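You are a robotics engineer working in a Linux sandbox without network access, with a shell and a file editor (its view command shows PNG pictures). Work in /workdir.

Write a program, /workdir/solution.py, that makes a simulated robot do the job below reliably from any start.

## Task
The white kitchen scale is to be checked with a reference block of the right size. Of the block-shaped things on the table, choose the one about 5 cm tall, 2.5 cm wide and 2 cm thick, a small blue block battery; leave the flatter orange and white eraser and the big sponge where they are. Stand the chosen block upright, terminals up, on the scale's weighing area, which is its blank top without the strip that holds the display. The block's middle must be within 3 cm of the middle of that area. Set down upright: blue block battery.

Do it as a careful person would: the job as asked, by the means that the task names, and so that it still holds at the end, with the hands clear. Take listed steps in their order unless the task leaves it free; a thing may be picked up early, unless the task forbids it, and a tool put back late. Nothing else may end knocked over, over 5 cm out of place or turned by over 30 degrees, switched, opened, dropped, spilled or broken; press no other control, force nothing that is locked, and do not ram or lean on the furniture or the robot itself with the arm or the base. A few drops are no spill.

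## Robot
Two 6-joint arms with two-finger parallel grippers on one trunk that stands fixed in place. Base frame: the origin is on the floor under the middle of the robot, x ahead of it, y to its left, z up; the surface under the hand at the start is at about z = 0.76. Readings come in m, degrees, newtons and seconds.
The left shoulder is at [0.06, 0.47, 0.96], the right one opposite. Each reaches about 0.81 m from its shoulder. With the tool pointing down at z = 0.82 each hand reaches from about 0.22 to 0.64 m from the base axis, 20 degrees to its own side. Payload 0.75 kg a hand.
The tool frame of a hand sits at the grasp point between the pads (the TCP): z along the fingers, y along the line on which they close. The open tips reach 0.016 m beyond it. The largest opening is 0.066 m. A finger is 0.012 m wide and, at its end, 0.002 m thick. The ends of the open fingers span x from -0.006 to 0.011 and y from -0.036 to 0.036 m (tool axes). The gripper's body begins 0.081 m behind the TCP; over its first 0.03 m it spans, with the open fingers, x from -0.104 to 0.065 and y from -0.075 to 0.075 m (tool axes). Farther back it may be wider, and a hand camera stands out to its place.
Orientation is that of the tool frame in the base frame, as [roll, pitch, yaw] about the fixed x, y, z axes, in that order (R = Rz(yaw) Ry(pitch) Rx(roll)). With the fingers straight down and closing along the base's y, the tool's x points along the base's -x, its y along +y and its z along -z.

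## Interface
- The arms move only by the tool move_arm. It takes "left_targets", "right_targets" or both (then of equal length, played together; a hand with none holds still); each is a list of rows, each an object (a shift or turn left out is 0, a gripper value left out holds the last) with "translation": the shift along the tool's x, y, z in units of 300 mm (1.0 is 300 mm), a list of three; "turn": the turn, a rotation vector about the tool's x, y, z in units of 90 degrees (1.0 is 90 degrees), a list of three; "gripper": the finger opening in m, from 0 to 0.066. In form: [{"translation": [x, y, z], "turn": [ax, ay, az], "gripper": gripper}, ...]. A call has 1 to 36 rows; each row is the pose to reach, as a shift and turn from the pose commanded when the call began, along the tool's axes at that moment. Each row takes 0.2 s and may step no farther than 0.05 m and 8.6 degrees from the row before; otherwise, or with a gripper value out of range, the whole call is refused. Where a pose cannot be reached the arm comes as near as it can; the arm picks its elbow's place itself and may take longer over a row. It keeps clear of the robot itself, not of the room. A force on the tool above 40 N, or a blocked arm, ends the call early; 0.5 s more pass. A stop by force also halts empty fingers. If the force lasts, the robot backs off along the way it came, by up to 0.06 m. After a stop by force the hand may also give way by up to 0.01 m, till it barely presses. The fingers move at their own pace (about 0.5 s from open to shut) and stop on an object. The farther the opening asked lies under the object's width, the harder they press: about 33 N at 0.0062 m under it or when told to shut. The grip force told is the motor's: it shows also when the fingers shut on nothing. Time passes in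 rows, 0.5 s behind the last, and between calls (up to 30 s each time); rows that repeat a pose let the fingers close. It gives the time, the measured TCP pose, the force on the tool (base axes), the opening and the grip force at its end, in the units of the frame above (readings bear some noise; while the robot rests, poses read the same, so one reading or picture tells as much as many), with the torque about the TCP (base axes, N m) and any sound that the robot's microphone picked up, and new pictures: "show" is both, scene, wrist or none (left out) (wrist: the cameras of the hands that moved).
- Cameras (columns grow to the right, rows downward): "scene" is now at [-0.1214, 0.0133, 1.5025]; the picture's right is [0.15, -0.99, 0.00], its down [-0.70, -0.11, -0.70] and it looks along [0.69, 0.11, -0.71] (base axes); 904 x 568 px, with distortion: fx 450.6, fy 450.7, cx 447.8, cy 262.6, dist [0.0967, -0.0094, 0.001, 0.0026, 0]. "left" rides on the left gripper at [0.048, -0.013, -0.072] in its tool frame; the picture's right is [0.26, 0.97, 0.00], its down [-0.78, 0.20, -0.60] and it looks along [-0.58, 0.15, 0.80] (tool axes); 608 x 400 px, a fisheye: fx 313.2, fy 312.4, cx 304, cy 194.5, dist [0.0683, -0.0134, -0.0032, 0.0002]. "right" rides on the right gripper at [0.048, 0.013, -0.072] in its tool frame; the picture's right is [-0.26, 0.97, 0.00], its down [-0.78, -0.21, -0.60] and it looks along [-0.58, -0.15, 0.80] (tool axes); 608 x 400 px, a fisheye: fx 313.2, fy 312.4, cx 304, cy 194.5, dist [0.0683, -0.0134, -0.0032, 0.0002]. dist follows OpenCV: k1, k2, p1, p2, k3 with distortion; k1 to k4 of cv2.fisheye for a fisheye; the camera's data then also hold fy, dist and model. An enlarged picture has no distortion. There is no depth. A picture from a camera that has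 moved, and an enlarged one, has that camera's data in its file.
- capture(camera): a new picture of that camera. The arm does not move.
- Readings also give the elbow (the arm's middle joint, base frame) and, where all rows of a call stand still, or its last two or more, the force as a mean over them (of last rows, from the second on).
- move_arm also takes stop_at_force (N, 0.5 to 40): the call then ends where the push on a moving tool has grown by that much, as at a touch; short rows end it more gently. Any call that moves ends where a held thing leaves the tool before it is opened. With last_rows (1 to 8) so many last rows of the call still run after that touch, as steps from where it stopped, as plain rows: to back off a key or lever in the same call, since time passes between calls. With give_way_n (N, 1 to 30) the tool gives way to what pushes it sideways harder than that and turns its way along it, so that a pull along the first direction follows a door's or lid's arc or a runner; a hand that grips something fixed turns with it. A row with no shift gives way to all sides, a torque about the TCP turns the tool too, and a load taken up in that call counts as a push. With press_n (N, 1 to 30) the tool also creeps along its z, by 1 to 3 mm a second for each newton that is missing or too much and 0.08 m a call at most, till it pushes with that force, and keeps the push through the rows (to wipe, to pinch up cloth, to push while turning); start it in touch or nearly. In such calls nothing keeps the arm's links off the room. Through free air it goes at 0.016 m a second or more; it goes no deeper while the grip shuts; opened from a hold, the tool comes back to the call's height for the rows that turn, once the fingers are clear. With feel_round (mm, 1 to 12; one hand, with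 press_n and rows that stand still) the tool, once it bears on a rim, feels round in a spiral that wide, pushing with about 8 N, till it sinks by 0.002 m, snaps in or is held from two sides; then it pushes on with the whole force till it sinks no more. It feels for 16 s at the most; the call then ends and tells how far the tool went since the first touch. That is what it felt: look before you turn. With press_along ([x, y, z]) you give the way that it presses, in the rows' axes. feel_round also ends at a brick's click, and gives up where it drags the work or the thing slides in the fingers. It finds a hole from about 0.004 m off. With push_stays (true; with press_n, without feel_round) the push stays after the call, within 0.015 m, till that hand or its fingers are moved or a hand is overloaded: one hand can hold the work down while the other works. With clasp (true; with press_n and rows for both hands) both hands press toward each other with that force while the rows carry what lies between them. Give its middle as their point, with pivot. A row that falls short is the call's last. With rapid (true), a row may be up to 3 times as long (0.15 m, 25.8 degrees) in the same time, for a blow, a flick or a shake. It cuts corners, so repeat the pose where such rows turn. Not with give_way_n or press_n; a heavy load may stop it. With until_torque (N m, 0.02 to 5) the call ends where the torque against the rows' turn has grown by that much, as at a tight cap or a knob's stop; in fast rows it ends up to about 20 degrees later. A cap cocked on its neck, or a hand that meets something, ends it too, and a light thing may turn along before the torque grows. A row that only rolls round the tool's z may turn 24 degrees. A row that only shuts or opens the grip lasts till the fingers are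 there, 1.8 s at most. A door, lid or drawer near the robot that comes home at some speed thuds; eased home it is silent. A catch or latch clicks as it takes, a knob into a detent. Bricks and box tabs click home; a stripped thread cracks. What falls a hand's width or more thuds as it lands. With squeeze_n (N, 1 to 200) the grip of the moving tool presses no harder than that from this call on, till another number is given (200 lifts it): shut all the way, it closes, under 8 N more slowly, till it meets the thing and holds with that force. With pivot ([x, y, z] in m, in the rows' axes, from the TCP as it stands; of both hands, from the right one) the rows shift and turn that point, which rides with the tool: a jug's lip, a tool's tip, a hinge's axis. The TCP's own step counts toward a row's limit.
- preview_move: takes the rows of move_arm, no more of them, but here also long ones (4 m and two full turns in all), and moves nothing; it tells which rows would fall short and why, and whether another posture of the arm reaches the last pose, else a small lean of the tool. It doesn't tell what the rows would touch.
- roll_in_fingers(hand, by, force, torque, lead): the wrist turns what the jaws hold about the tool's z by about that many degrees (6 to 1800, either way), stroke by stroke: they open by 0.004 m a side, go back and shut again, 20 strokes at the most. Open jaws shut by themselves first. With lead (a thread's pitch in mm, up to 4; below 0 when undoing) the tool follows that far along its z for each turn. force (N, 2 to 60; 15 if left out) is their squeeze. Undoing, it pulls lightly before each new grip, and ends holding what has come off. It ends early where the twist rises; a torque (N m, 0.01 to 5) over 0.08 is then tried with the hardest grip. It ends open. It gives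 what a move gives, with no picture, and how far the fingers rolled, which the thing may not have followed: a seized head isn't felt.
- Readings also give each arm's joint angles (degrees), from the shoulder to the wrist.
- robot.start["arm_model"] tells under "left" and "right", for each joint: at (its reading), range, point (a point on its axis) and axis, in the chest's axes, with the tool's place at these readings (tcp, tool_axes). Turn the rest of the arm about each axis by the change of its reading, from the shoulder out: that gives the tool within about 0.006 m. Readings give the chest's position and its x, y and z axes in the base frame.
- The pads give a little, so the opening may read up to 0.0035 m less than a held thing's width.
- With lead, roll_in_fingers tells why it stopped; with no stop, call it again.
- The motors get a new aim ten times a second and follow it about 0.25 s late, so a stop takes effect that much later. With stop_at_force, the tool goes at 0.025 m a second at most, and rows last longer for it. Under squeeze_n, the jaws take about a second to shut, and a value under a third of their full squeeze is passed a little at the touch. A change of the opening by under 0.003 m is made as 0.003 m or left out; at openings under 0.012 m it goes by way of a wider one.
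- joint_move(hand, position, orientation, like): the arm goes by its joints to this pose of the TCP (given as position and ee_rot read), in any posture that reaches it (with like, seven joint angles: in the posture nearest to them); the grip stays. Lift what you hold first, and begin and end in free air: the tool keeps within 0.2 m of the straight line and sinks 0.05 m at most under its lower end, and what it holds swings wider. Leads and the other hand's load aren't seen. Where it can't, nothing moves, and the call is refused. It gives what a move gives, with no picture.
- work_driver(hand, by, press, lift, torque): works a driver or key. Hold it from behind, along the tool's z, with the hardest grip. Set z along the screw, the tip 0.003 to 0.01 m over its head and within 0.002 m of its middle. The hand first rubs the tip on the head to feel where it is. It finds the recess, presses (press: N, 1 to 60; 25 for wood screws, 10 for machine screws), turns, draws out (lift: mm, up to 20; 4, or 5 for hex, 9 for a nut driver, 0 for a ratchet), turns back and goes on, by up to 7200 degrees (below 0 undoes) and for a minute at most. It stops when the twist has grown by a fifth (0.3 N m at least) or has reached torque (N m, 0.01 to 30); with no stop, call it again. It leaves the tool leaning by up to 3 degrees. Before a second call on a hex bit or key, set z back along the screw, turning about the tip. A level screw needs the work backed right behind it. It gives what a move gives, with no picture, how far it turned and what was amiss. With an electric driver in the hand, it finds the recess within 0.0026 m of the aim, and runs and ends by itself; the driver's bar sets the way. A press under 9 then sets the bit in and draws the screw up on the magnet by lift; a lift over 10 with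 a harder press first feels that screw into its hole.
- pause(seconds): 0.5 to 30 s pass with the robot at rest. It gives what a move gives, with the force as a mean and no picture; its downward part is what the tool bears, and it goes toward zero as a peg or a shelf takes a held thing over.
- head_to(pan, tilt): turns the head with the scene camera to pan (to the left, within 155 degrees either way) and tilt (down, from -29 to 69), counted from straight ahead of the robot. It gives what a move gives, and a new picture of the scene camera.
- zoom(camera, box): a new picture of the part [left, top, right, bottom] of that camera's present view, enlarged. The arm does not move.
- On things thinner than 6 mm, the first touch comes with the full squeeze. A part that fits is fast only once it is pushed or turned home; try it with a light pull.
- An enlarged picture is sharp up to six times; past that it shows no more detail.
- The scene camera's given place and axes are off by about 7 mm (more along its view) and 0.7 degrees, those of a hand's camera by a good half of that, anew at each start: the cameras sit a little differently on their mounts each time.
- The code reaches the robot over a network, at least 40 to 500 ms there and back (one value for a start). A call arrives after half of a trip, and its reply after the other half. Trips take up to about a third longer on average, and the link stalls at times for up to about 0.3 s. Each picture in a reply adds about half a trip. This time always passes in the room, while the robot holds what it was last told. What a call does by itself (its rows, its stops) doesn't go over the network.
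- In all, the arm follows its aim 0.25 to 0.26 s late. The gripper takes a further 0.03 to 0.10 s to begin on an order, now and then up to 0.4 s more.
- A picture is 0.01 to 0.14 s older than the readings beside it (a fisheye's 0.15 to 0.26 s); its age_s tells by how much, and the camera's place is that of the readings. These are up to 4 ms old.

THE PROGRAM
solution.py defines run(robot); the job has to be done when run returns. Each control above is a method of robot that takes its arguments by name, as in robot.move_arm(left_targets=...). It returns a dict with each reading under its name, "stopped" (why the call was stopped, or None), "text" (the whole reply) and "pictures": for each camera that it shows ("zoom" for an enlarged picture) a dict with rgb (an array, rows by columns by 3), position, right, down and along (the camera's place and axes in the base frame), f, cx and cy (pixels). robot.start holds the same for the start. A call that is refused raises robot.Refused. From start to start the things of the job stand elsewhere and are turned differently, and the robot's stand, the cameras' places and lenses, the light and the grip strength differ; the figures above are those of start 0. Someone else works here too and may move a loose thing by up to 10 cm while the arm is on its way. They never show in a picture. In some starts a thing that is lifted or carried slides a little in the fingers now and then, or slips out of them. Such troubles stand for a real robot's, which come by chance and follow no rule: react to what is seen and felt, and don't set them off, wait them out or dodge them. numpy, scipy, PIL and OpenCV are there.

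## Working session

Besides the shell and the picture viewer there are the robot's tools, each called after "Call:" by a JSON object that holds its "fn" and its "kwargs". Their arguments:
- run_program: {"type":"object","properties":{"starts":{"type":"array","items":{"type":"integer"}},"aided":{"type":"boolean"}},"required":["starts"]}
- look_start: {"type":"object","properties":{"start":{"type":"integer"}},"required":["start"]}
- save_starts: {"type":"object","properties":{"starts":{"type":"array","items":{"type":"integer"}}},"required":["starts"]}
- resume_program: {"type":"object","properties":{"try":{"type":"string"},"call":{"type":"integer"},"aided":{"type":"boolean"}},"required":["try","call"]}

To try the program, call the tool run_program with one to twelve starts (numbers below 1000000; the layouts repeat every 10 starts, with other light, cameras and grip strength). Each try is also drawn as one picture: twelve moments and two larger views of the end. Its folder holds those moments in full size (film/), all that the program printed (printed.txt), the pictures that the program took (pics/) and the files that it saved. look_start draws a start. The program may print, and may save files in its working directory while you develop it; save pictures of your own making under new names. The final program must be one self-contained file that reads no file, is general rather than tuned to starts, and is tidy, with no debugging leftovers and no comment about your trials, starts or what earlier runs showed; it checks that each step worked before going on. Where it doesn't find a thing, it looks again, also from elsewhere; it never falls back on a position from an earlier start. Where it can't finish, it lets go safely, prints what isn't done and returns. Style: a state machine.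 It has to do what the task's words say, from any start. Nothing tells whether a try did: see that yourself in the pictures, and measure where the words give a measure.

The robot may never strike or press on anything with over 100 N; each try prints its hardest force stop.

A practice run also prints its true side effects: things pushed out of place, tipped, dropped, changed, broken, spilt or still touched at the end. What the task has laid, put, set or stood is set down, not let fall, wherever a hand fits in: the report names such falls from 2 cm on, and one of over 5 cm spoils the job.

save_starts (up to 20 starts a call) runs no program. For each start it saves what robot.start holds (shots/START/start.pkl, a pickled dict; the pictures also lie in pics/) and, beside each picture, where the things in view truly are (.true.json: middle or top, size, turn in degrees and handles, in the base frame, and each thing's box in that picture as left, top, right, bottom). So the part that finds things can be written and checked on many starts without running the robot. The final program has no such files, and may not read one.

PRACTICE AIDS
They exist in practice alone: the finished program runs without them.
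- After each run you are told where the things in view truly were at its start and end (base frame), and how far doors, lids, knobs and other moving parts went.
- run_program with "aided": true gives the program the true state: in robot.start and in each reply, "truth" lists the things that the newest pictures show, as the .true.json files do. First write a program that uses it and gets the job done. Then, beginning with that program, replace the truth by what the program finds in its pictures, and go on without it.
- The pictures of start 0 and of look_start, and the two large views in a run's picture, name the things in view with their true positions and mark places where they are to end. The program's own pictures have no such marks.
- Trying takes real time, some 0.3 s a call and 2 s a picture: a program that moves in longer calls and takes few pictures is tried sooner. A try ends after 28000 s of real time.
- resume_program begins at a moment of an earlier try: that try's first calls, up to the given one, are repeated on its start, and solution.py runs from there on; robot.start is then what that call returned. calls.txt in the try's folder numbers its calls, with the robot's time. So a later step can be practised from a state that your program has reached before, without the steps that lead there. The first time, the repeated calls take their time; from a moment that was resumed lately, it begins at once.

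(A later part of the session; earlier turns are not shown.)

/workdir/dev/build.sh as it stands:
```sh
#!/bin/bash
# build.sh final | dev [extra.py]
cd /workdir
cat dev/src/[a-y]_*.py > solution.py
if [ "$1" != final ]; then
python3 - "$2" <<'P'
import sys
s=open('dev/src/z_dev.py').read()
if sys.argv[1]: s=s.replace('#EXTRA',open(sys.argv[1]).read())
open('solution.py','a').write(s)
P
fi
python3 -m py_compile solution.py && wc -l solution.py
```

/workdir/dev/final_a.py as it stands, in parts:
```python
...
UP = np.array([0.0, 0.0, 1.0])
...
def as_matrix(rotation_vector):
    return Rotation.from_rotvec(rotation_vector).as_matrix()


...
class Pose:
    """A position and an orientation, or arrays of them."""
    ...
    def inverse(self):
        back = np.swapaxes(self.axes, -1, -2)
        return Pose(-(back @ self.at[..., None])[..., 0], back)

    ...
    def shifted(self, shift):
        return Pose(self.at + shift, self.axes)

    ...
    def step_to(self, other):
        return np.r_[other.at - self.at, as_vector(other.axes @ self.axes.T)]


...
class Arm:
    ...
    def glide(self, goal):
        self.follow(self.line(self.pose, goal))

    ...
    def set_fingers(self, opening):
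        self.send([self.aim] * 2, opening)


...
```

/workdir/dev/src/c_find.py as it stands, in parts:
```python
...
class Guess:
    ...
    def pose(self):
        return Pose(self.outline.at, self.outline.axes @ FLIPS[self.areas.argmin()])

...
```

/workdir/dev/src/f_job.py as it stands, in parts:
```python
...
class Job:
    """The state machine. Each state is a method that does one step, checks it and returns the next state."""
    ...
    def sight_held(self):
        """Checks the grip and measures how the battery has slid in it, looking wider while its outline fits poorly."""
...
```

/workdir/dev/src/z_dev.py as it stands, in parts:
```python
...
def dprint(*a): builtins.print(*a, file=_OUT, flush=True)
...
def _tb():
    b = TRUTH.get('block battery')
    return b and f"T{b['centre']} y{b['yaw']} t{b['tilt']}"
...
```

Call:
{"fn": "run_program", "kwargs": {"starts": [222,68,67], "aided": true}}

```text
start 222: the program ran to its end; ended at 64 s after 49 calls; force stops 0; side effects: none; picture: runs/025_start222/film.png
truly, at the start (base frame, m): block battery middle [0.507, 0.115, 0.784], turned -164.0 degrees; kitchen scale pan top [0.438, -0.15, 0.778], turned -90.0 degrees; pencil eraser middle [0.37, 0.13, 0.766], turned -90.0 degrees; sponge middle [0.43, 0.25, 0.776]; kitchen scale tare button middle [0.334, -0.205, 0.779], slid to -0.0 (shut 0.0, open 0.002); kitchen scale middle [0.42, -0.15, 0.769], turned -90.0 degrees; teddy card middle [0.588, 0.161, 0.762], turned -92.0 degrees; battery card middle [0.589, 0.192, 0.762], turned -91.0 degrees; tomato card middle [0.622, 0.158, 0.762], turned -105.0 degrees; banana peel card middle [0.595, -0.125, 0.762], turned -59.0 degrees
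truly, at the end (base frame, m): block battery middle [0.442, -0.15, 0.802], turned 129.0 degrees; kitchen scale pan top [0.438, -0.15, 0.778], turned -90.0 degrees; sponge middle [0.43, 0.25, 0.776]; kitchen scale tare button middle [0.334, -0.205, 0.779], slid to -0.0 (shut 0.0, open 0.002); kitchen scale middle [0.42, -0.15, 0.769], turned -90.0 degrees; apple core card middle [0.6, -0.4, 0.762], turned -82.0 degrees; pencil eraser middle [0.37, 0.13, 0.766], turned -90.0 degrees; light bulb card middle [0.59, -0.265, 0.762], turned -57.0 degrees; bottle card middle [0.635, -0.335, 0.762], turned -119.0 degrees; battery card middle [0.589, 0.192, 0.762], turned -91.0 degrees
truly, parts that move: kitchen scale tare button slides from 0 (shut) to 2 (open) mm: -0 at the start, -0 to -0 on the way, -0 at the end
Done: the battery stands upright, 3 mm from the middle of the weighing area.

start 68: the program ran to its end; ended at 143 s after 110 calls; force stops 0; side effects: none; picture: runs/025_start68/film.png
truly, at the start (base frame, m): block battery middle [0.494, 0.203, 0.784], turned 155.0 degrees; kitchen scale pan top [0.438, -0.05, 0.778], turned -90.0 degrees; sponge middle [0.43, 0.35, 0.776]; pencil eraser middle [0.37, 0.23, 0.766], turned -90.0 degrees; kitchen scale tare button middle [0.334, -0.105, 0.779], slid to -0.0 (shut 0.0, open 0.002); kitchen scale middle [0.42, -0.05, 0.769], turned -90.0 degrees; battery card middle [0.589, 0.292, 0.762], turned -91.0 degrees; teddy card middle [0.588, 0.261, 0.762], turned -92.0 degrees; tomato card middle [0.622, 0.258, 0.762], turned -105.0 degrees; cigarette end card middle [0.725, 0.23, 0.762], turned -121.0 degrees; banana peel card middle [0.595, -0.025, 0.762], turned -59.0 degrees
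truly, at the end (base frame, m): block battery middle [0.443, -0.052, 0.802], turned 91.0 degrees; kitchen scale pan top [0.438, -0.05, 0.778], turned -90.0 degrees; sponge middle [0.43, 0.35, 0.776]; pencil eraser middle [0.37, 0.23, 0.766], turned -90.0 degrees; battery card middle [0.589, 0.292, 0.762], turned -91.0 degrees; kitchen scale tare button middle [0.334, -0.105, 0.779], slid to -0.0 (shut 0.0, open 0.002); apple core card middle [0.6, -0.3, 0.762], turned -82.0 degrees; teddy card middle [0.588, 0.261, 0.762], turned -92.0 degrees; tomato card middle [0.622, 0.258, 0.762], turned -105.0 degrees; fish bone card middle [0.671, -0.426, 0.763], turned -83.0 degrees; plaster card middle [0.671, -0.475, 0.763], turned -89.0 degrees; bottle card middle [0.635, -0.235, 0.762], turned -119.0 degrees
truly, parts that move: kitchen scale tare button slides from 0 (shut) to 2 (open) mm: -0 at the start, -0 to -0 on the way, -0 at the end
Setback in carry: stopped in row 4 (left hand): the held thing left the tool; the commanded pose is now the measured one
Done: the battery stands upright, 5 mm from the middle of the weighing area.

start 67: the program ran to its end; ended at 60 s after 48 calls; force stops 0; side effects: none; picture: runs/025_start67/film.png
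truly, at the start (base frame, m): block battery middle [0.506, 0.204, 0.784], turned -19.0 degrees; kitchen scale pan top [0.438, -0.1, 0.778], turned -90.0 degrees; kitchen scale tare button middle [0.334, -0.155, 0.779], slid to -0.0 (shut 0.0, open 0.002); kitchen scale middle [0.42, -0.1, 0.769], turned -90.0 degrees; pencil eraser middle [0.37, 0.18, 0.766], turned -90.0 degrees; sponge middle [0.43, 0.3, 0.776]; banana peel card middle [0.595, -0.075, 0.762], turned -59.0 degrees; light bulb card middle [0.59, -0.215, 0.762], turned -57.0 degrees; cracked cup card middle [0.625, -0.145, 0.762], turned -89.0 degrees; teddy card middle [0.588, 0.211, 0.762], turned -92.0 degrees; battery card middle [0.589, 0.242, 0.762], turned -91.0 degrees; tomato card middle [0.622, 0.208, 0.762], turned -105.0 degrees; bottle card middle [0.635, -0.285, 0.762], turned -119.0 degrees; toothbrush card middle [0.685, -0.205, 0.762], turned -99.0 degrees; apple core card middle [0.6, -0.35, 0.762], turned -82.0 degrees
truly, at the end (base frame, m): block battery middle [0.439, -0.101, 0.802], turned 30.0 degrees; kitchen scale pan top [0.438, -0.1, 0.778], turned -90.0 degrees; sponge middle [0.43, 0.3, 0.776]; pencil eraser middle [0.37, 0.18, 0.766], turned -90.0 degrees; kitchen scale tare button middle [0.334, -0.155, 0.779], slid to -0.0 (shut 0.0, open 0.002); apple core card middle [0.6, -0.35, 0.762], turned -82.0 degrees; battery card middle [0.589, 0.242, 0.762], turned -91.0 degrees; kitchen scale middle [0.42, -0.1, 0.769], turned -90.0 degrees; teddy card middle [0.588, 0.211, 0.762], turned -92.0 degrees; light bulb card middle [0.59, -0.215, 0.762], turned -57.0 degrees; bottle card middle [0.635, -0.285, 0.762], turned -119.0 degrees; fish bone card middle [0.671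, -0.477, 0.763], turned -83.0 degrees
truly, parts that move: kitchen scale tare button slides from 0 (shut) to 2 (open) mm: -0 at the start, -0 to -0 on the way, -0 at the end
Done: the battery stands upright, 2 mm from the middle of the weighing area.
```

```bash
cd /workdir; python3 dev/sum.py 025; grep -n "fit bat\|fit mir\|^\[\|>>\|goal\|move n" runs/025_start68/out.txt | cut -c1-200 | sed -n 18,75p
```

```text
== 025_start67
  judge 4.3 [507, 217, 783] x-19 z[-0.0, 0.0, 1.0] T[0.506, 0.204, 0.784] y-19.0 t0
  grip left [-17, 62, 62, -42, 69, 115] tilt 38 cam-low w 26 at [0. 0. 3.] 0.0255 [0.503, 0.205, 0.784] y-20.0 t0
   [-54, 68, 41, -6, 38, 11] touch want 806 got 807 9 steps Fz [4, 6, 6, 8, 4] T[0.438, -0.1, 0.803] y30.0 t2
  judge 58.1 [443, -90, 801] x31 z[0.0, -0.0, 1.0] T[0.439, -0.101, 0.802] y30.0 t0
   >> Done: the battery stands upright, 2 mm from the middle of the weighing area.
   surv judg plan cali plan appr line clos grip carr carr set_ with surv judg fini
== 025_start68
  judge 4.7 [476, 194, 783] x155 z[-0.0, -0.0, 1.0] T[0.494, 0.203, 0.784] y155.0 t0
  grip left [-19, 59, 67, -41, 64, 117] tilt 37 cam-low w 26 at [0. 0. 3.] 0.0254 [0.495, 0.202, 0.784] y155.0 t0
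   >> Setback in carry: stopped in row 4 (left hand): the held thing left the tool; the commanded pose is now the measured one
  judge 41.2 [489, 192, 768] x121 z[0.86, 0.51, -0.0] T[0.509, 0.202, 0.769] y121.0 t90
  grip left [-31, 58, 61, 1, 60, -64] tilt 0 mount-low w 26 at [ 0. 10.  3.] 0.0254 [0.509, 0.203, 0.769] y122.0 t90
   [-33, 51, 69, 2, 59, -94] touch want 785 got 786 7 steps Fz [4, 6, 9, 10, 6] T[0.483, 0.196, 0.77] y150.0 t88
  judge 92.8 [465, 186, 768] x150 z[0.5, 0.87, -0.0] T[0.483, 0.195, 0.769] y150.0 t90
  grip left [-17, 64, 63, -45, 73, 124] tilt 45 cam-low w 26 at [ 0.   9.9 12.9] 0.0254 [0.483, 0.194, 0.769] y150.0 t90
   [-68, 69, 43, 55, 60, 86] touch want 812 got 812 8 steps Fz [5, 4, 8, 8, 1] T[0.441, -0.052, 0.803] y91.0 t8
  judge 141.4 [427, -56, 801] x88 z[-0.01, 0.01, 1.0] T[0.443, -0.052, 0.802] y91.0 t0
   >> Done: the battery stands upright, 5 mm from the middle of the weighing area.
   surv judg plan cali plan appr line clos grip carr reco with surv judg plan appr line clos grip carr carr set_ with surv judg plan appr line clos grip carr carr set_ with surv judg fini
== 025_start222
  judge 4.7 [508, 113, 783] x-167 z[-0.0, 0.0, 1.0] T[0.507, 0.115, 0.784] y-164.0 t0
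  grip left [-51, 59, 69, 57, 47, -110] tilt 45 cam-low w 17 at [ 7.1  0.  10.1] 0.0165 [0.507, 0.111, 0.784] y-168.0 t0
   [-59, 74, 30, 10, 33, -21] touch want 812 got 812 10 steps Fz [4, 5, 6, 8, 5] T[0.441, -0.15, 0.803] y129.0 t3
  judge 62.5 [447, -152, 801] x129 z[-0.0, 0.0, 1.0] T[0.442, -0.15, 0.802] y129.0 t0
   >> Done: the battery stands upright, 3 mm from the middle of the weighing area.
   surv judg plan cali plan appr line clos grip carr carr set_ with surv judg fini
25:[grip] t=28.1 cpu=0.6 left q=[-19, 59, 67, -41, 64, 117] gap=0.0254 bat=[476, 194, 783] x155 z[-0.0, -0.0, 1.0] T[0.495, 0.202, 0.784] y155.0 t0
26:     move n=3 z=820.0 e=[-2.5  1.8 -0.6] dq=[-0.  -0.   0.1  0.5  0.5  0.1]
27:[carry] t=30.8 cpu=0.0 left q=[-19, 56, 67, -39, 68, 114] gap=0.0 bat=[476, 194, 783] x155 z[-0.0, -0.0, 1.0] T[0.509, 0.202, 0.769] y121.0 t90
28:   goal [423, -54, 801] x170 z[0.0, 0.0, 1.0]
29:>> Setback in carry: stopped in row 4 (left hand): the held thing left the tool; the commanded pose is now the measured one
30:[recover] t=30.8 cpu=0.0 left q=[-19, 56, 67, -39, 68, 114] gap=0.0 bat=[476, 194, 783] x155 z[-0.0, -0.0, 1.0] T[0.509, 0.202, 0.769] y121.0 t90
31:     move n=6 z=878.4 e=[ 1.1 -1.9  6.6] dq=[-0.  -0.9  0.2 -0.4 -0.3  0.4]
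32:[withdraw] t=32.8 cpu=0.0 left q=[-15, 51, 63, -37, 75, 112] gap=0.0 bat=[476, 194, 783] x155 z[-0.0, -0.0, 1.0] T[0.509, 0.202, 0.769] y121.0 t90
33:     move n=26 z=1031.8 e=[-0.1 -0.2  1.8] dq=[-0.2  0.  -0.3  0.1  0.5 -0.4]
35:[survey] t=41.2 cpu=2.4 left q=[-11, -5, 103, 0, 83, 0] gap=0.066 bat=None T[0.509, 0.202, 0.769] y121.0 t90
36:[judge] t=41.2 cpu=0.0 left q=[-11, -5, 103, 0, 83, 0] gap=0.066 bat=[489, 192, 768] x121 z[0.86, 0.51, -0.0] T[0.509, 0.202, 0.769] y121.0 t90
38:[plan] t=41.2 cpu=6.7 left q=[-11, -5, 103, 0, 83, 0] gap=0.066 bat=[489, 192, 768] x121 z[0.86, 0.51, -0.0] T[0.509, 0.202, 0.769] y121.0 t90
40:     move n=16 z=845.7 e=[ 0.1 -0.4 -2.8] dq=[-0.2  0.3 -0.1  0.2 -0.1  0.2]
41:     fit bat d=[ 6.8  6.8 -1.7] [ 0.3 -0.2  0.4] seen 1.00 m 1.00 -> [496, 199, 767] x121 z[-0.85, -0.52, -0.0] T[0.509, 0.202, 0.769] y121.0 t90
42:     fit bat d=[5.9 3.2 2. ] [ 0.3 -0.2  1.5] seen 1.00 m 0.55 -> [483, 191, 785] x120 z[0.0, -0.0, 1.0] T[0.509, 0.202, 0.769] y121.0 t90
44:[approach] t=54.6 cpu=2.0 left q=[-32, 52, 59, 1, 68, -64] gap=0.066 bat=[489, 192, 768] x121 z[0.86, 0.51, -0.0] T[0.509, 0.202, 0.769] y121.0 t90
46:     move n=2 z=824.7 e=[ 0.8  0.3 -1.1] dq=[ 0.   0.2 -0.   0.  -0.1  0.3]
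47:     fit bat d=[ 0.5 -0.2 -0. ] [-0.1 -0.1 -0.1] seen 1.00 m 1.00 -> [492, 194, 768] x122 z[0.85, 0.52, -0.01] T[0.509, 0.202, 0.769] y121.0 t90
48:[line_up] t=57.9 cpu=0.6 left q=[-31, 54, 60, 1, 65, -64] gap=0.066 bat=[489, 192, 768] x121 z[0.86, 0.51, -0.0] T[0.509, 0.202, 0.769] y121.0 t90
49:     move n=4 z=782.5 e=[0.3 0.9 4.8] dq=[ 0.1 -0.6  0.1 -0.   0.4  0.1]
50:     fit bat d=[0.7 0.7 1. ] [-0.1 -0.   0.3] seen 1.00 m 1.00 -> [493, 194, 769] x122 z[0.85, 0.53, -0.01] T[0.509, 0.202, 0.769] y121.0 t90
51:     move n=1 z=782.8 e=[ 0.6 -0.5  4.1] dq=[ 0.1 -0.4 -0.1 -0.4  0.4  0.1]
52:     fit bat d=[-0.1 -0.  -0. ] [-0.1  0.   0.1] seen 1.00 m 1.00 -> [492, 194, 769] x122 z[0.85, 0.53, -0.01] T[0.509, 0.202, 0.769] y121.0 t90
53:     move n=1 z=782.7 e=[ 1.  -0.4  4.1] dq=[ 0.1 -0.3 -0.3 -0.1  0.5 -0.3]
54:     fit bat d=[-0.3 -0.2 -0.2] [-0.1  0.  -0.1] seen 1.00 m 1.00 -> [492, 194, 768] x122 z[0.85, 0.53, -0.01] T[0.509, 0.202, 0.769] y121.0 t90
55:[close_in] t=64.4 cpu=1.5 left q=[-31, 58, 61, 0, 60, -64] gap=0.0626 bat=[489, 192, 768] x121 z[0.86, 0.51, -0.0] T[0.509, 0.202, 0.769] y121.0 t90
56:     fit bat d=[ 0.2 -0.3  0.7] [-1.5  0.9  0.2] seen 1.00 m 1.00 -> [492, 195, 769] x123 z[0.84, 0.54, -0.04] T[0.509, 0.203, 0.769] y122.0 t90
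57:[grip] t=66.4 cpu=0.4 left q=[-31, 58, 61, 1, 60, -64] gap=0.0254 bat=[489, 192, 768] x121 z[0.86, 0.51, -0.0] T[0.509, 0.203, 0.769] y122.0 t90
58:     move n=2 z=802.7 e=[ 0.8 -0.3 -1.8] dq=[ 0.   0.5 -0.6 -0.   0.4  0.2]
59:     fit bat d=[0.1 0.3 0.3] [-0.6  0.7 -0.2] seen 1.00 m 1.00 -> [492, 194, 790] x122 z[0.85, 0.53, -0.06] T[0.509, 0.202, 0.789] y122.0 t90
60:     fit mir d=[-2.2 -1.2  1.7] [ 3.4 -5.5 -0.4] seen 1.00 m 0.96 -> [490, 193, 791] x122 z[0.85, 0.53, 0.07] 
61:[carry] t=68.2 cpu=1.6 left q=[-31, 57, 60, 1, 63, -64] gap=0.0254 bat=[489, 192, 768] x121 z[0.86, 0.51, -0.0] T[0.509, 0.202, 0.789] y122.0 t90
62:   goal [464, 192, 768] x150 z[0.5, 0.87, 0.0]
63:     move n=10 z=806.9 e=[ 2.  -0.7  1.1] dq=[-0.  -0.2  0.2  0.  -0.6  0. ]
64:     fit bat d=[-0.5  0.5 -3.1] [ 1.2 -0.6  0. ] seen 1.00 m 1.00 -> [466, 192, 790] x150 z[0.5, 0.87, -0.0] T[0.483, 0.198, 0.79] y150.0 t86
65:     fit mir d=[-1.4 -1.6 -1.8] [ 6.6 -4.  -0.3] seen 1.00 m 0.98 -> [465, 190, 792] x150 z[0.5, 0.86, 0.11] 
66:[carry] t=72.8 cpu=1.8 left q=[-33, 51, 69, 2, 59, -94] gap=0.0254 bat=[489, 192, 768] x121 z[0.86, 0.51, -0.0] T[0.483, 0.198, 0.79] y150.0 t86
67:   goal [464, 192, 768] x150 z[0.5, 0.87, 0.0]
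68:     move n=1 z=792.1 e=[-2.3 -0.  -7. ] dq=[-0.1  0.9 -0.1 -0.3  0.1  0. ]
70:     fit bat d=[0.4 0.2 0.3] [-0.6  0.2  0.3] seen 1.00 m 1.00 -> [466, 190, 770] x151 z[0.49, 0.87, -0.05] T[0.483, 0.196, 0.77] y150.0 t88
71:     fit mir d=[-0.6 -1.9  1.7] [ 5.1 -2.9  0. ] seen 1.00 m 0.98 -> [465, 188, 771] x150 z[0.49, 0.87, 0.06] 
72:[set_down] t=83.3 cpu=0.8 left q=[-32, 54, 69, -1, 56, -92] gap=0.0614 bat=[464, 192, 768] x150 z[0.5, 0.87, 0.0] T[0.483, 0.195, 0.769] y150.0 t90
73:     move n=6 z=848.7 e=[-0.   0.8 -0.1] dq=[ 0.  -0.2  0.3 -0.  -0.2  0. ]
74:[withdraw] t=85.4 cpu=0.0 left q=[-32, 48, 67, -1, 64, -92] gap=0.0614 bat=[464, 192, 768] x150 z[0.5, 0.87, 0.0] T[0.483, 0.195, 0.769] y150.0 t90
75:     move n=22 z=1028.6 e=[-0.4  0.5 -1.4] dq=[-0.  -0.   0.3  0.1 -0.3  0.1]
77:[survey] t=92.8 cpu=3.1 left q=[-11, -5, 103, 0, 83, 1] gap=0.066 bat=None T[0.483, 0.195, 0.769] y150.0 t90
78:[judge] t=92.8 cpu=0.0 left q=[-11, -5, 103, 0, 83, 1] gap=0.066 bat=[465, 186, 768] x150 z[0.5, 0.87, -0.0] T[0.483, 0.195, 0.769] y150.0 t90
80:[plan] t=92.8 cpu=0.1 left q=[-11, -5, 103, 0, 83, 1] gap=0.066 bat=[465, 186, 768] x150 z[0.5, 0.87, -0.0] T[0.483, 0.195, 0.769] y150.0 t90
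82:     move n=27 z=827.9 e=[ 0.8 -0.3  0.1] dq=[ 0.  -0.3  0.5 -0.2 -0.7  0.1]
83:     fit bat d=[-2.6 -5.3  5.3] [-0.3  0.3 -0.5] seen 1.00 m 1.00 -> [463, 180, 774] x149 z[-0.51, -0.86, 0.01] T[0.483, 0.195, 0.769] y150.0 t90
85:[approach] t=102.5 cpu=0.8 left q=[-11, 60, 59, -42, 79, 122] gap=0.066 bat=[465, 186, 768] x150 z[0.5, 0.87, -0.0] T[0.483, 0.195, 0.769] y150.0 t90
87:     move n=2 z=810.4 e=[ 0.8 -0.5 -2.3] dq=[-0.1  0.   0.2  0.1 -0.7  0. ]
88:     fit bat d=[-0.9  0.7 -0.3] [ 0.   0.1 -0.2] seen 1.00 m 1.00 -> [463, 185, 768] x149 z[0.51, 0.86, 0.0] T[0.483, 0.195, 0.769] y150.0 t90
89:[line_up] t=104.5 cpu=0.5 left q=[-14, 61, 60, -42, 77, 122] gap=0.066 bat=[465, 186, 768] x150 z[0.5, 0.87, -0.0] T[0.483, 0.195, 0.769] y150.0 t90
90:     move n=4 z=781.6 e=[2.7 0.9 3.2] dq=[ 0.1 -0.3 -0.2  0.2  0.1 -0.4]
91:     fit bat d=[0.7 0.9 1. ] [-0.   0.1 -0.2] seen 1.00 m 1.00 -> [464, 186, 769] x149 z[0.51, 0.86, 0.0] T[0.483, 0.195, 0.769] y150.0 t90
92:[close_in] t=107.7 cpu=0.7 left q=[-17, 64, 62, -45, 73, 123] gap=0.0622 bat=[465, 186, 768] x150 z[0.5, 0.87, -0.0] T[0.483, 0.195, 0.769] y150.0 t90
93:     fit bat d=[-1.2  0.2  0.8] [ 0.8 -0.3 -0.2] seen 1.00 m 0.99 -> [464, 185, 770] x149 z[0.51, 0.86, 0.02] T[0.483, 0.194, 0.769] y150.0 t90
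```

```bash
cd /workdir; cat > dev/x_slide.py <<'E'
_grip = Job.grip
STAGE = [0]
def grip(self):
    nxt = _grip(self)
    if STAGE[0]: return nxt
    STAGE[0] = 1
    arm = self.arm; tool0 = arm.pose; bat = tool0 @ self.held
    seed = int(abs(self.link.robot.start['left_position'][0]) * 1e4 + abs(self.battery.at[1]) * 1e4)
    ang = (25, 35, 50)[seed % 3]
    arm.set_fingers(0.05)
    cands = [as_matrix(tool0.axes[:, 1] * np.radians(s * ang)) @ tool0.axes for s in (1, -1)]
    axes = min(cands, key=lambda a: a[2, 2])
    tool1 = Pose(bat.at + 0.02 * UP, axes)
    try:
        arm.glide(tool0.shifted(0.015 * UP)); arm.glide(tool1); arm.glide(tool1)
        arm.set_fingers(0.0)
        true = arm.pose.inverse() @ bat
        arm.glide(arm.pose.shifted(0.03 * UP)); arm.glide(tool0.shifted(0.045 * UP))
    except Setback as e:
        dprint('STAGED failed', e); raise
    s = self.held.step_to(true)
    dprint('STAGED slide', s[:3] * 1e3, np.degrees(s[3:]), 'early look' if seed % 2 else 'late look')
    if seed % 2:
        before = self.held; self.sight_held(); s = before.step_to(self.held)
        dprint('STAGED seen', s[:3] * 1e3, np.degrees(s[3:]), _tb())
    return nxt
Job.grip = grip
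E
dev/build.sh dev dev/x_slide.py
```

```text
1487 solution.py
```

Call:
{"fn": "run_program", "kwargs": {"starts": [140,141,142,143,144,145], "aided": true}}

```text
start 140: the program ran to its end; ended at 110 s after 72 calls; force stops 0; side effects: none; picture: runs/026_start140/film.png
truly, at the start (base frame, m): block battery middle [0.379, 0.098, 0.784], turned -36.0 degrees; kitchen scale pan top [0.438, -0.05, 0.778], turned -90.0 degrees; kitchen scale tare button middle [0.334, -0.105, 0.779], slid to -0.0 (shut 0.0, open 0.002); kitchen scale middle [0.42, -0.05, 0.769], turned -90.0 degrees; pencil eraser middle [0.37, 0.23, 0.766], turned -90.0 degrees; sponge middle [0.43, 0.35, 0.776]; light bulb card middle [0.59, -0.165, 0.762], turned -57.0 degrees; banana peel card middle [0.595, -0.025, 0.762], turned -59.0 degrees; cracked cup card middle [0.625, -0.095, 0.762], turned -89.0 degrees; teddy card middle [0.588, 0.261, 0.762], turned -92.0 degrees; battery card middle [0.589, 0.292, 0.762], turned -91.0 degrees; apple core card middle [0.6, -0.3, 0.762], turned -82.0 degrees; bottle card middle [0.635, -0.235, 0.762], turned -119.0 degrees; tomato card middle [0.622, 0.258, 0.762], turned -105.0 degrees; toothbrush card middle [0.685, -0.155, 0.762], turned -99.0 degrees
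truly, at the end (base frame, m): block battery middle [0.444, -0.052, 0.802], turned -62.0 degrees; kitchen scale pan top [0.438, -0.05, 0.778], turned -90.0 degrees; sponge middle [0.43, 0.35, 0.776]; pencil eraser middle [0.37, 0.23, 0.766], turned -90.0 degrees; battery card middle [0.589, 0.292, 0.762], turned -91.0 degrees; kitchen scale tare button middle [0.334, -0.105, 0.779], slid to -0.0 (shut 0.0, open 0.002); apple core card middle [0.6, -0.3, 0.762], turned -82.0 degrees; teddy card middle [0.588, 0.261, 0.762], turned -92.0 degrees; tomato card middle [0.622, 0.258, 0.762], turned -105.0 degrees; fish bone card middle [0.671, -0.427, 0.763], turned -83.0 degrees; plaster card middle [0.671, -0.476, 0.763], turned -89.0 degrees
truly, parts that move: kitchen scale tare button slides from 0 (shut) to 2 (open) mm: -0 at the start, -0 to -0 on the way, -0 at the end
Setback in grip: the way is out of the arm's reach
Done: the battery stands upright, 7 mm from the middle of the weighing area.

start 141: the program ran to its end; ended at 149 s after 106 calls; force stops 0; side effects: scale was pushed out of place; picture: runs/026_start141/film.png
truly, at the start (base frame, m): block battery middle [0.42, 0.166, 0.784], turned 85.0 degrees; kitchen scale pan top [0.438, -0.05, 0.778], turned -90.0 degrees; kitchen scale tare button middle [0.334, -0.105, 0.779], slid to -0.0 (shut 0.0, open 0.002); pencil eraser middle [0.37, 0.23, 0.766], turned -90.0 degrees; kitchen scale middle [0.42, -0.05, 0.769], turned -90.0 degrees; sponge middle [0.43, 0.35, 0.776]; teddy card middle [0.588, 0.261, 0.762], turned -92.0 degrees; battery card middle [0.589, 0.292, 0.762], turned -91.0 degrees; tomato card middle [0.622, 0.258, 0.762], turned -105.0 degrees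; banana peel card middle [0.595, -0.025, 0.762], turned -59.0 degrees; light bulb card middle [0.59, -0.165, 0.762], turned -57.0 degrees
truly, at the end (base frame, m): block battery middle [0.423, -0.125, 0.802], turned -21.0 degrees; kitchen scale pan top [0.423, -0.131, 0.778], turned -107.0 degrees; sponge middle [0.43, 0.35, 0.776]; pencil eraser middle [0.37, 0.23, 0.766], turned -90.0 degrees; kitchen scale tare button middle [0.308, -0.153, 0.779], slid to -0.0 (shut 0.0, open 0.002); battery card middle [0.589, 0.292, 0.762], turned -91.0 degrees; kitchen scale middle [0.406, -0.126, 0.769], turned -107.0 degrees; apple core card middle [0.6, -0.3, 0.762], turned -82.0 degrees; teddy card middle [0.588, 0.261, 0.762], turned -92.0 degrees; tomato card middle [0.622, 0.258, 0.762], turned -105.0 degrees; fish bone card middle [0.671, -0.426, 0.763], turned -83.0 degrees; plaster card middle [0.671, -0.475, 0.763], turned -89.0 degrees
truly, parts that move: kitchen scale tare button slides from 0 (shut) to 2 (open) mm: -0 at the start, -0 to -0 on the way, -0 at the end
Done: the battery stands upright, 6 mm from the middle of the weighing area.

start 142: the program ran to its end; ended at 172 s after 114 calls; force stops 0; side effects: none; picture: runs/026_start142/film.png
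truly, at the start (base frame, m): block battery middle [0.507, 0.115, 0.784], turned -164.0 degrees; kitchen scale pan top [0.438, -0.15, 0.778], turned -90.0 degrees; kitchen scale tare button middle [0.334, -0.205, 0.779], slid to -0.0 (shut 0.0, open 0.002); kitchen scale middle [0.42, -0.15, 0.769], turned -90.0 degrees; pencil eraser middle [0.37, 0.13, 0.766], turned -90.0 degrees; sponge middle [0.43, 0.25, 0.776]; banana peel card middle [0.595, -0.125, 0.762], turned -59.0 degrees; teddy card middle [0.588, 0.161, 0.762], turned -92.0 degrees; battery card middle [0.589, 0.192, 0.762], turned -91.0 degrees; light bulb card middle [0.59, -0.265, 0.762], turned -57.0 degrees; tomato card middle [0.622, 0.158, 0.762], turned -105.0 degrees; cracked cup card middle [0.625, -0.195, 0.762], turned -89.0 degrees; bottle card middle [0.635, -0.335, 0.762], turned -119.0 degrees; toothbrush card middle [0.685, -0.255, 0.762], turned -99.0 degrees; apple core card middle [0.6, -0.4, 0.762], turned -82.0 degrees
truly, at the end (base frame, m): block battery middle [0.436, -0.164, 0.802], turned -149.0 degrees; kitchen scale pan top [0.435, -0.167, 0.778], turned -96.0 degrees; kitchen scale tare button middle [0.326, -0.21, 0.779], slid to -0.0 (shut 0.0, open 0.002); sponge middle [0.43, 0.25, 0.776]; kitchen scale middle [0.417, -0.165, 0.769], turned -96.0 degrees; apple core card middle [0.6, -0.4, 0.762], turned -82.0 degrees; pencil eraser middle [0.37, 0.13, 0.766], turned -90.0 degrees; light bulb card middle [0.59, -0.265, 0.762], turned -57.0 degrees; bottle card middle [0.635, -0.335, 0.762], turned -119.0 degrees; battery card middle [0.589, 0.192, 0.762], turned -91.0 degrees
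truly, parts that move: kitchen scale tare button slides from 0 (shut) to 2 (open) mm: -0 at the start, -0 to -0 on the way, -0 at the end
Setback in carry: stopped in row 1 (left hand): the held thing left the tool; the commanded pose is now the measured one
Setback in carry: stopped in row 5 (right hand): the held thing left the tool; the commanded pose is now the measured one
Done: the battery stands upright, 3 mm from the middle of the weighing area.

start 143: the program ran to its end; ended at 117 s after 97 calls; force stops 0; side effects: none; picture: runs/026_start143/film.png
truly, at the start (base frame, m): block battery middle [0.37, 0.125, 0.784], turned 49.0 degrees; kitchen scale pan top [0.438, -0.05, 0.778], turned -90.0 degrees; kitchen scale tare button middle [0.334, -0.105, 0.779], slid to -0.0 (shut 0.0, open 0.002); kitchen scale middle [0.42, -0.05, 0.769], turned -90.0 degrees; pencil eraser middle [0.37, 0.23, 0.766], turned -90.0 degrees; sponge middle [0.43, 0.35, 0.776]; light bulb card middle [0.59, -0.165, 0.762], turned -57.0 degrees; banana peel card middle [0.595, -0.025, 0.762], turned -59.0 degrees; cracked cup card middle [0.625, -0.095, 0.762], turned -89.0 degrees; teddy card middle [0.588, 0.261, 0.762], turned -92.0 degrees; apple core card middle [0.6, -0.3, 0.762], turned -82.0 degrees; bottle card middle [0.635, -0.235, 0.762], turned -119.0 degrees; battery card middle [0.589, 0.292, 0.762], turned -91.0 degrees; tomato card middle [0.622, 0.258, 0.762], turned -105.0 degrees; toothbrush card middle [0.685, -0.155, 0.762], turned -99.0 degrees
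truly, at the end (base frame, m): block battery middle [0.437, -0.05, 0.802], turned -20.0 degrees; kitchen scale pan top [0.438, -0.05, 0.778], turned -90.0 degrees; sponge middle [0.43, 0.35, 0.776]; pencil eraser middle [0.37, 0.23, 0.766], turned -90.0 degrees; kitchen scale tare button middle [0.334, -0.105, 0.779], slid to -0.0 (shut 0.0, open 0.002); battery card middle [0.589, 0.292, 0.762], turned -91.0 degrees; apple core card middle [0.6, -0.3, 0.762], turned -82.0 degrees; teddy card middle [0.588, 0.261, 0.762], turned -92.0 degrees; tomato card middle [0.622, 0.258, 0.762], turned -105.0 degrees; fish bone card middle [0.671, -0.427, 0.763], turned -83.0 degrees; plaster card middle [0.671, -0.476, 0.763], turned -89.0 degrees
truly, parts that move: kitchen scale tare button slides from 0 (shut) to 2 (open) mm: -0 at the start, -0 to -0 on the way, -0 at the end
Done: the battery stands upright, 2 mm from the middle of the weighing area.

start 144: the program ran to its end; ended at 98 s after 71 calls; force stops 0; side effects: none; picture: runs/026_start144/film.png
truly, at the start (base frame, m): block battery middle [0.365, 0.121, 0.784], turned -11.0 degrees; kitchen scale pan top [0.488, -0.05, 0.778], turned -90.0 degrees; pencil eraser middle [0.42, 0.23, 0.766], turned -90.0 degrees; kitchen scale tare button middle [0.384, -0.105, 0.779], slid to -0.0 (shut 0.0, open 0.002); sponge middle [0.48, 0.35, 0.776]; kitchen scale middle [0.47, -0.05, 0.769], turned -90.0 degrees; teddy card middle [0.638, 0.261, 0.762], turned -92.0 degrees; battery card middle [0.639, 0.292, 0.762], turned -91.0 degrees; tomato card middle [0.672, 0.258, 0.762], turned -105.0 degrees; light bulb card middle [0.64, -0.165, 0.762], turned -57.0 degrees; banana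 peel card middle [0.645, -0.025, 0.762], turned -59.0 degrees; cracked cup card middle [0.675, -0.095, 0.762], turned -89.0 degrees
truly, at the end (base frame, m): block battery middle [0.491, -0.051, 0.802], turned -31.0 degrees; kitchen scale pan top [0.488, -0.05, 0.778], turned -90.0 degrees; sponge middle [0.48, 0.35, 0.776]; pencil eraser middle [0.42, 0.23, 0.766], turned -90.0 degrees; kitchen scale tare button middle [0.384, -0.105, 0.779], slid to -0.0 (shut 0.0, open 0.002); battery card middle [0.639, 0.292, 0.762], turned -91.0 degrees; apple core card middle [0.65, -0.3, 0.762], turned -82.0 degrees; teddy card middle [0.638, 0.261, 0.762], turned -92.0 degrees
truly, parts that move: kitchen scale tare button slides from 0 (shut) to 2 (open) mm: -0 at the start, -0 to -0 on the way, -0 at the end
Setback in grip: the way is out of the arm's reach
Done: the battery stands upright, 2 mm from the middle of the weighing area.

start 145: the program ran to its end; ended at 146 s after 109 calls; force stops 0; side effects: none; picture: runs/026_start145/film.png
truly, at the start (base frame, m): block battery middle [0.421, 0.17, 0.784], turned -112.0 degrees; kitchen scale pan top [0.438, -0.15, 0.778], turned -90.0 degrees; pencil eraser middle [0.37, 0.13, 0.766], turned -90.0 degrees; sponge middle [0.43, 0.25, 0.776]; kitchen scale tare button middle [0.334, -0.205, 0.779], slid to -0.0 (shut 0.0, open 0.002); kitchen scale middle [0.42, -0.15, 0.769], turned -90.0 degrees; teddy card middle [0.588, 0.161, 0.762], turned -92.0 degrees; battery card middle [0.589, 0.192, 0.762], turned -91.0 degrees; tomato card middle [0.622, 0.158, 0.762], turned -105.0 degrees; banana peel card middle [0.595, -0.125, 0.762], turned -59.0 degrees
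truly, at the end (base frame, m): block battery middle [0.442, -0.15, 0.802], turned 100.0 degrees; kitchen scale pan top [0.438, -0.15, 0.778], turned -90.0 degrees; sponge middle [0.43, 0.25, 0.776]; kitchen scale tare button middle [0.334, -0.205, 0.779], slid to -0.0 (shut 0.0, open 0.002); kitchen scale middle [0.42, -0.15, 0.769], turned -90.0 degrees; apple core card middle [0.6, -0.4, 0.762], turned -82.0 degrees; pencil eraser middle [0.37, 0.13, 0.766], turned -90.0 degrees; light bulb card middle [0.59, -0.265, 0.762], turned -57.0 degrees; bottle card middle [0.635, -0.335, 0.762], turned -119.0 degrees; battery card middle [0.589, 0.192, 0.762], turned -91.0 degrees
truly, parts that move: kitchen scale tare button slides from 0 (shut) to 2 (open) mm: -0 at the start, -0 to -0 on the way, -0 at the end
Done: the battery stands upright, 3 mm from the middle of the weighing area.
```

```bash
cd /workdir; python3 dev/sum.py 026
```

```text
== 026_start140
  judge 5.2 [384, 108, 783] x-36 z[0.0, 0.0, 1.0] T[0.379, 0.098, 0.784] y-36.0 t0
  grip right [64, 66, 48, -7, 36, 9] tilt 30 cam-low w 26 at [0. 0. 3.] 0.0254 [0.376, 0.1, 0.784] y-35.0 t0
   STAGED failed the way is out of the arm's reach
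   >> Setback in grip: the way is out of the arm's reach
  judge 49.5 [381, 110, 783] x-35 z[0.0, 0.0, 1.0] T[0.376, 0.1, 0.784] y-35.0 t0
  grip right [64, 66, 48, -6, 35, 7] tilt 30 cam-low w 26 at [0. 0. 3.] 0.0254 [0.374, 0.102, 0.784] y-34.0 t0
   [53, 47, 77, -24, 29, 38] touch want 805 got 805 9 steps Fz [4, 6, 7, 10, 2] T[0.444, -0.052, 0.802] y-62.0 t0
  judge 106.9 [452, -44, 801] x-61 z[0.01, 0.0, 1.0] T[0.444, -0.052, 0.802] y-62.0 t0
   >> Done: the battery stands upright, 7 mm from the middle of the weighing area.
   surv judg plan cali plan appr line clos grip reco with surv judg plan appr line clos grip carr carr set_ with surv judg fini
== 026_start141
  judge 4.6 [426, 164, 783] x85 z[-0.01, 0.0, 1.0] T[0.42, 0.166, 0.784] y85.0 t0
  grip left [-47, 63, 57, 18, 83, -140] tilt 30 cam-low w 17 at [0. 0. 3.] 0.0166 [0.42, 0.166, 0.784] y85.0 t0
   STAGED slide [ 3.7  0.2 18.8] [  0.3 -25.    0. ] late look
   [-50, 40, 84, 2, 58, -113] touch want 803 got 803 9 steps Fz [4, 6, 12, 12, 5] T[0.339, 0.133, 0.784] y59.0 t1
  judge 92.8 [345, 132, 783] x59 z[-0.01, 0.0, 1.0] T[0.339, 0.133, 0.784] y59.0 t0
  grip right [66, 72, 38, -5, 41, 11] tilt 30 cam-low w 17 at [0. 0. 3.] 0.0166 [0.339, 0.133, 0.784] y59.0 t0
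   [54, 47, 78, -37, 53, 99] touch want 802 got 801 9 steps Fz [3, 6, 8, 10, 4] T[0.423, -0.125, 0.802] y-21.0 t0
  judge 146.4 [431, -123, 801] x-20 z[-0.0, 0.0, 1.0] T[0.423, -0.125, 0.802] y-21.0 t0
   >> Done: the battery stands upright, 6 mm from the middle of the weighing area.
   surv judg plan cali plan appr line clos grip carr carr carr set_ with surv judg plan cali plan appr line clos grip carr carr set_ with surv judg fini
== 026_start142
  judge 4.7 [503, 107, 783] x-164 z[-0.01, 0.01, 1.0] T[0.507, 0.115, 0.784] y-164.0 t0
  grip left [-51, 60, 69, 57, 48, -112] tilt 45 cam-low w 17 at [ 0.  0. 10.] 0.0166 [0.508, 0.112, 0.784] y-165.0 t0
   STAGED slide [-0.5  5.  15.3] [ -0.4 -34.7   0.1] late look
   >> Setback in carry: stopped in row 1 (left hand): the held thing left the tool; the commanded pose is now the measured one
  judge 73.0 [430, -93, 786] x178 z[-0.03, -1.0, 0.0] T[0.43, -0.086, 0.787] y177.0 t90
  grip right [32, 50, 87, 73, 39, -119] tilt 45 cam-low w 26 at [ 0.  -9.9 12.9] 0.0257 [0.435, -0.085, 0.787] y178.0 t90
   >> Setback in carry: stopped in row 5 (right hand): the held thing left the tool; the commanded pose is now the measured one
  judge 114.9 [442, -46, 768] x164 z[-0.28, -0.96, 0.0] T[0.442, -0.04, 0.769] y163.0 t90
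  grip right [41, 54, 79, 56, 25, -86] tilt 37 cam-low w 26 at [  0.  -11.1  11.5] 0.0256 [0.443, -0.039, 0.769] y163.0 t90
   [56, 63, 55, -44, 92, -57] touch want 808 got 810 11 steps Fz [4, 9, 11, 13, 6] T[0.436, -0.166, 0.803] y-150.0 t6
  judge 170.1 [437, -171, 801] x-149 z[-0.01, 0.01, 1.0] T[0.436, -0.164, 0.802] y-149.0 t0
   >> Done: the battery stands upright, 3 mm from the middle of the weighing area.
   surv judg plan cali plan appr line clos grip carr carr reco with surv judg plan cali plan appr line clos grip carr reco with surv judg plan appr line clos grip carr carr set_ with surv judg fini
== 026_start143
  judge 4.4 [390, 129, 783] x51 z[-0.0, 0.01, 1.0] T[0.37, 0.125, 0.784] y49.0 t0
  grip left [-61, 57, 72, 35, 72, 47] tilt 37 mount-low w 17 at [0. 0. 3.] 0.0163 [0.369, 0.126, 0.784] y50.0 t1
   STAGED slide [-2.7  1.2 17.5] [-0.2 25.1 -0.1] early look
   STAGED seen [-5.1 -0.7 11.9] [-0.   5.4 -0. ] T[0.374, 0.131, 0.813] y50.0 t25
   [-59, 64, 44, 23, 50, 126] touch want 816 got 822 7 steps Fz [5, 8, 9, 10, 6] T[0.445, -0.056, 0.805] y-21.0 t20
  judge 69.2 [482, -56, 801] x-19 z[-0.0, 0.01, 1.0] T[0.458, -0.061, 0.802] y-21.0 t0
  grip left [-59, 71, 39, 31, 46, -62] tilt 38 cam-low w 17 at [0. 0. 3.] 0.0163 [0.458, -0.061, 0.802] y-18.0 t1
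   [-60, 63, 49, 32, 44, -62] touch want 804 got 805 9 steps Fz [5, 8, 7, 10, 6] T[0.437, -0.05, 0.802] y-20.0 t0
  judge 115.5 [461, -46, 801] x-18 z[-0.0, 0.0, 1.0] T[0.437, -0.05, 0.802] y-20.0 t0
   >> Done: the battery stands upright, 2 mm from the middle of the weighing area.
   surv judg plan cali plan appr line clos grip carr set_ with surv judg plan appr line clos grip carr carr set_ with surv judg fini
== 026_start144
  judge 4.7 [357, 119, 783] x-11 z[-0.0, 0.01, 1.0] T[0.365, 0.121, 0.784] y-11.0 t0
  grip right [60, 69, 44, 16, 39, -28] tilt 30 cam-low w 26 at [0. 0. 3.] 0.0255 [0.364, 0.121, 0.784] y-10.0 t0
   STAGED failed the way is out of the arm's reach
   >> Setback in grip: the way is out of the arm's reach
  judge 44.0 [356, 119, 783] x-11 z[-0.0, 0.01, 1.0] T[0.364, 0.121, 0.784] y-10.0 t0
  grip right [60, 69, 44, 17, 39, -29] tilt 30 cam-low w 26 at [0. 0. 3.] 0.0255 [0.364, 0.121, 0.784] y-10.0 t0
   [42, 51, 70, 18, 30, -29] touch want 802 got 802 8 steps Fz [5, 4, 6, 9, 3] T[0.491, -0.051, 0.802] y-31.0 t0
  judge 95.2 [483, -51, 801] x-31 z[-0.0, 0.01, 1.0] T[0.491, -0.051, 0.802] y-31.0 t0
   >> Done: the battery stands upright, 2 mm from the middle of the weighing area.
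   surv judg plan cali plan appr line clos grip reco with surv judg plan appr line clos grip carr carr set_ with surv judg fini
== 026_start145
  judge 4.7 [427, 171, 783] x-112 z[-0.0, 0.0, 1.0] T[0.421, 0.17, 0.784] y-112.0 t0
  grip left [-56, 64, 58, 41, 85, -131] tilt 45 cam-low w 17 at [ 7.1  0.  10.1] 0.0167 [0.423, 0.168, 0.784] y-116.0 t0
   STAGED slide [5.6 2.  7.8] [ -0.2 -25.   -0.2] late look
   [-58, 45, 77, 2, 39, 6] touch want 805 got 802 9 steps Fz [3, 6, 7, 8, 2] T[0.341, 0.027, 0.784] y120.0 t1
  judge 87.0 [346, 29, 783] x121 z[-0.0, -0.0, 1.0] T[0.34, 0.027, 0.784] y120.0 t0
  grip right [60, 65, 45, 3, 65, -68] tilt 7 cam-low w 17 at [0. 0. 3.] 0.0167 [0.34, 0.028, 0.784] y120.0 t0
   [39, 46, 71, 3, 58, -70] touch want 804 got 803 10 steps Fz [6, 10, 11, 14, 6] T[0.442, -0.15, 0.802] y99.0 t1
  judge 143.6 [447, -148, 801] x100 z[-0.01, -0.0, 1.0] T[0.442, -0.15, 0.802] y100.0 t0
   >> Done: the battery stands upright, 3 mm from the middle of the weighing area.
   surv judg plan cali plan appr line clos grip carr carr carr set_ with surv judg plan cali plan appr line clos grip carr carr set_ with surv judg fini
```

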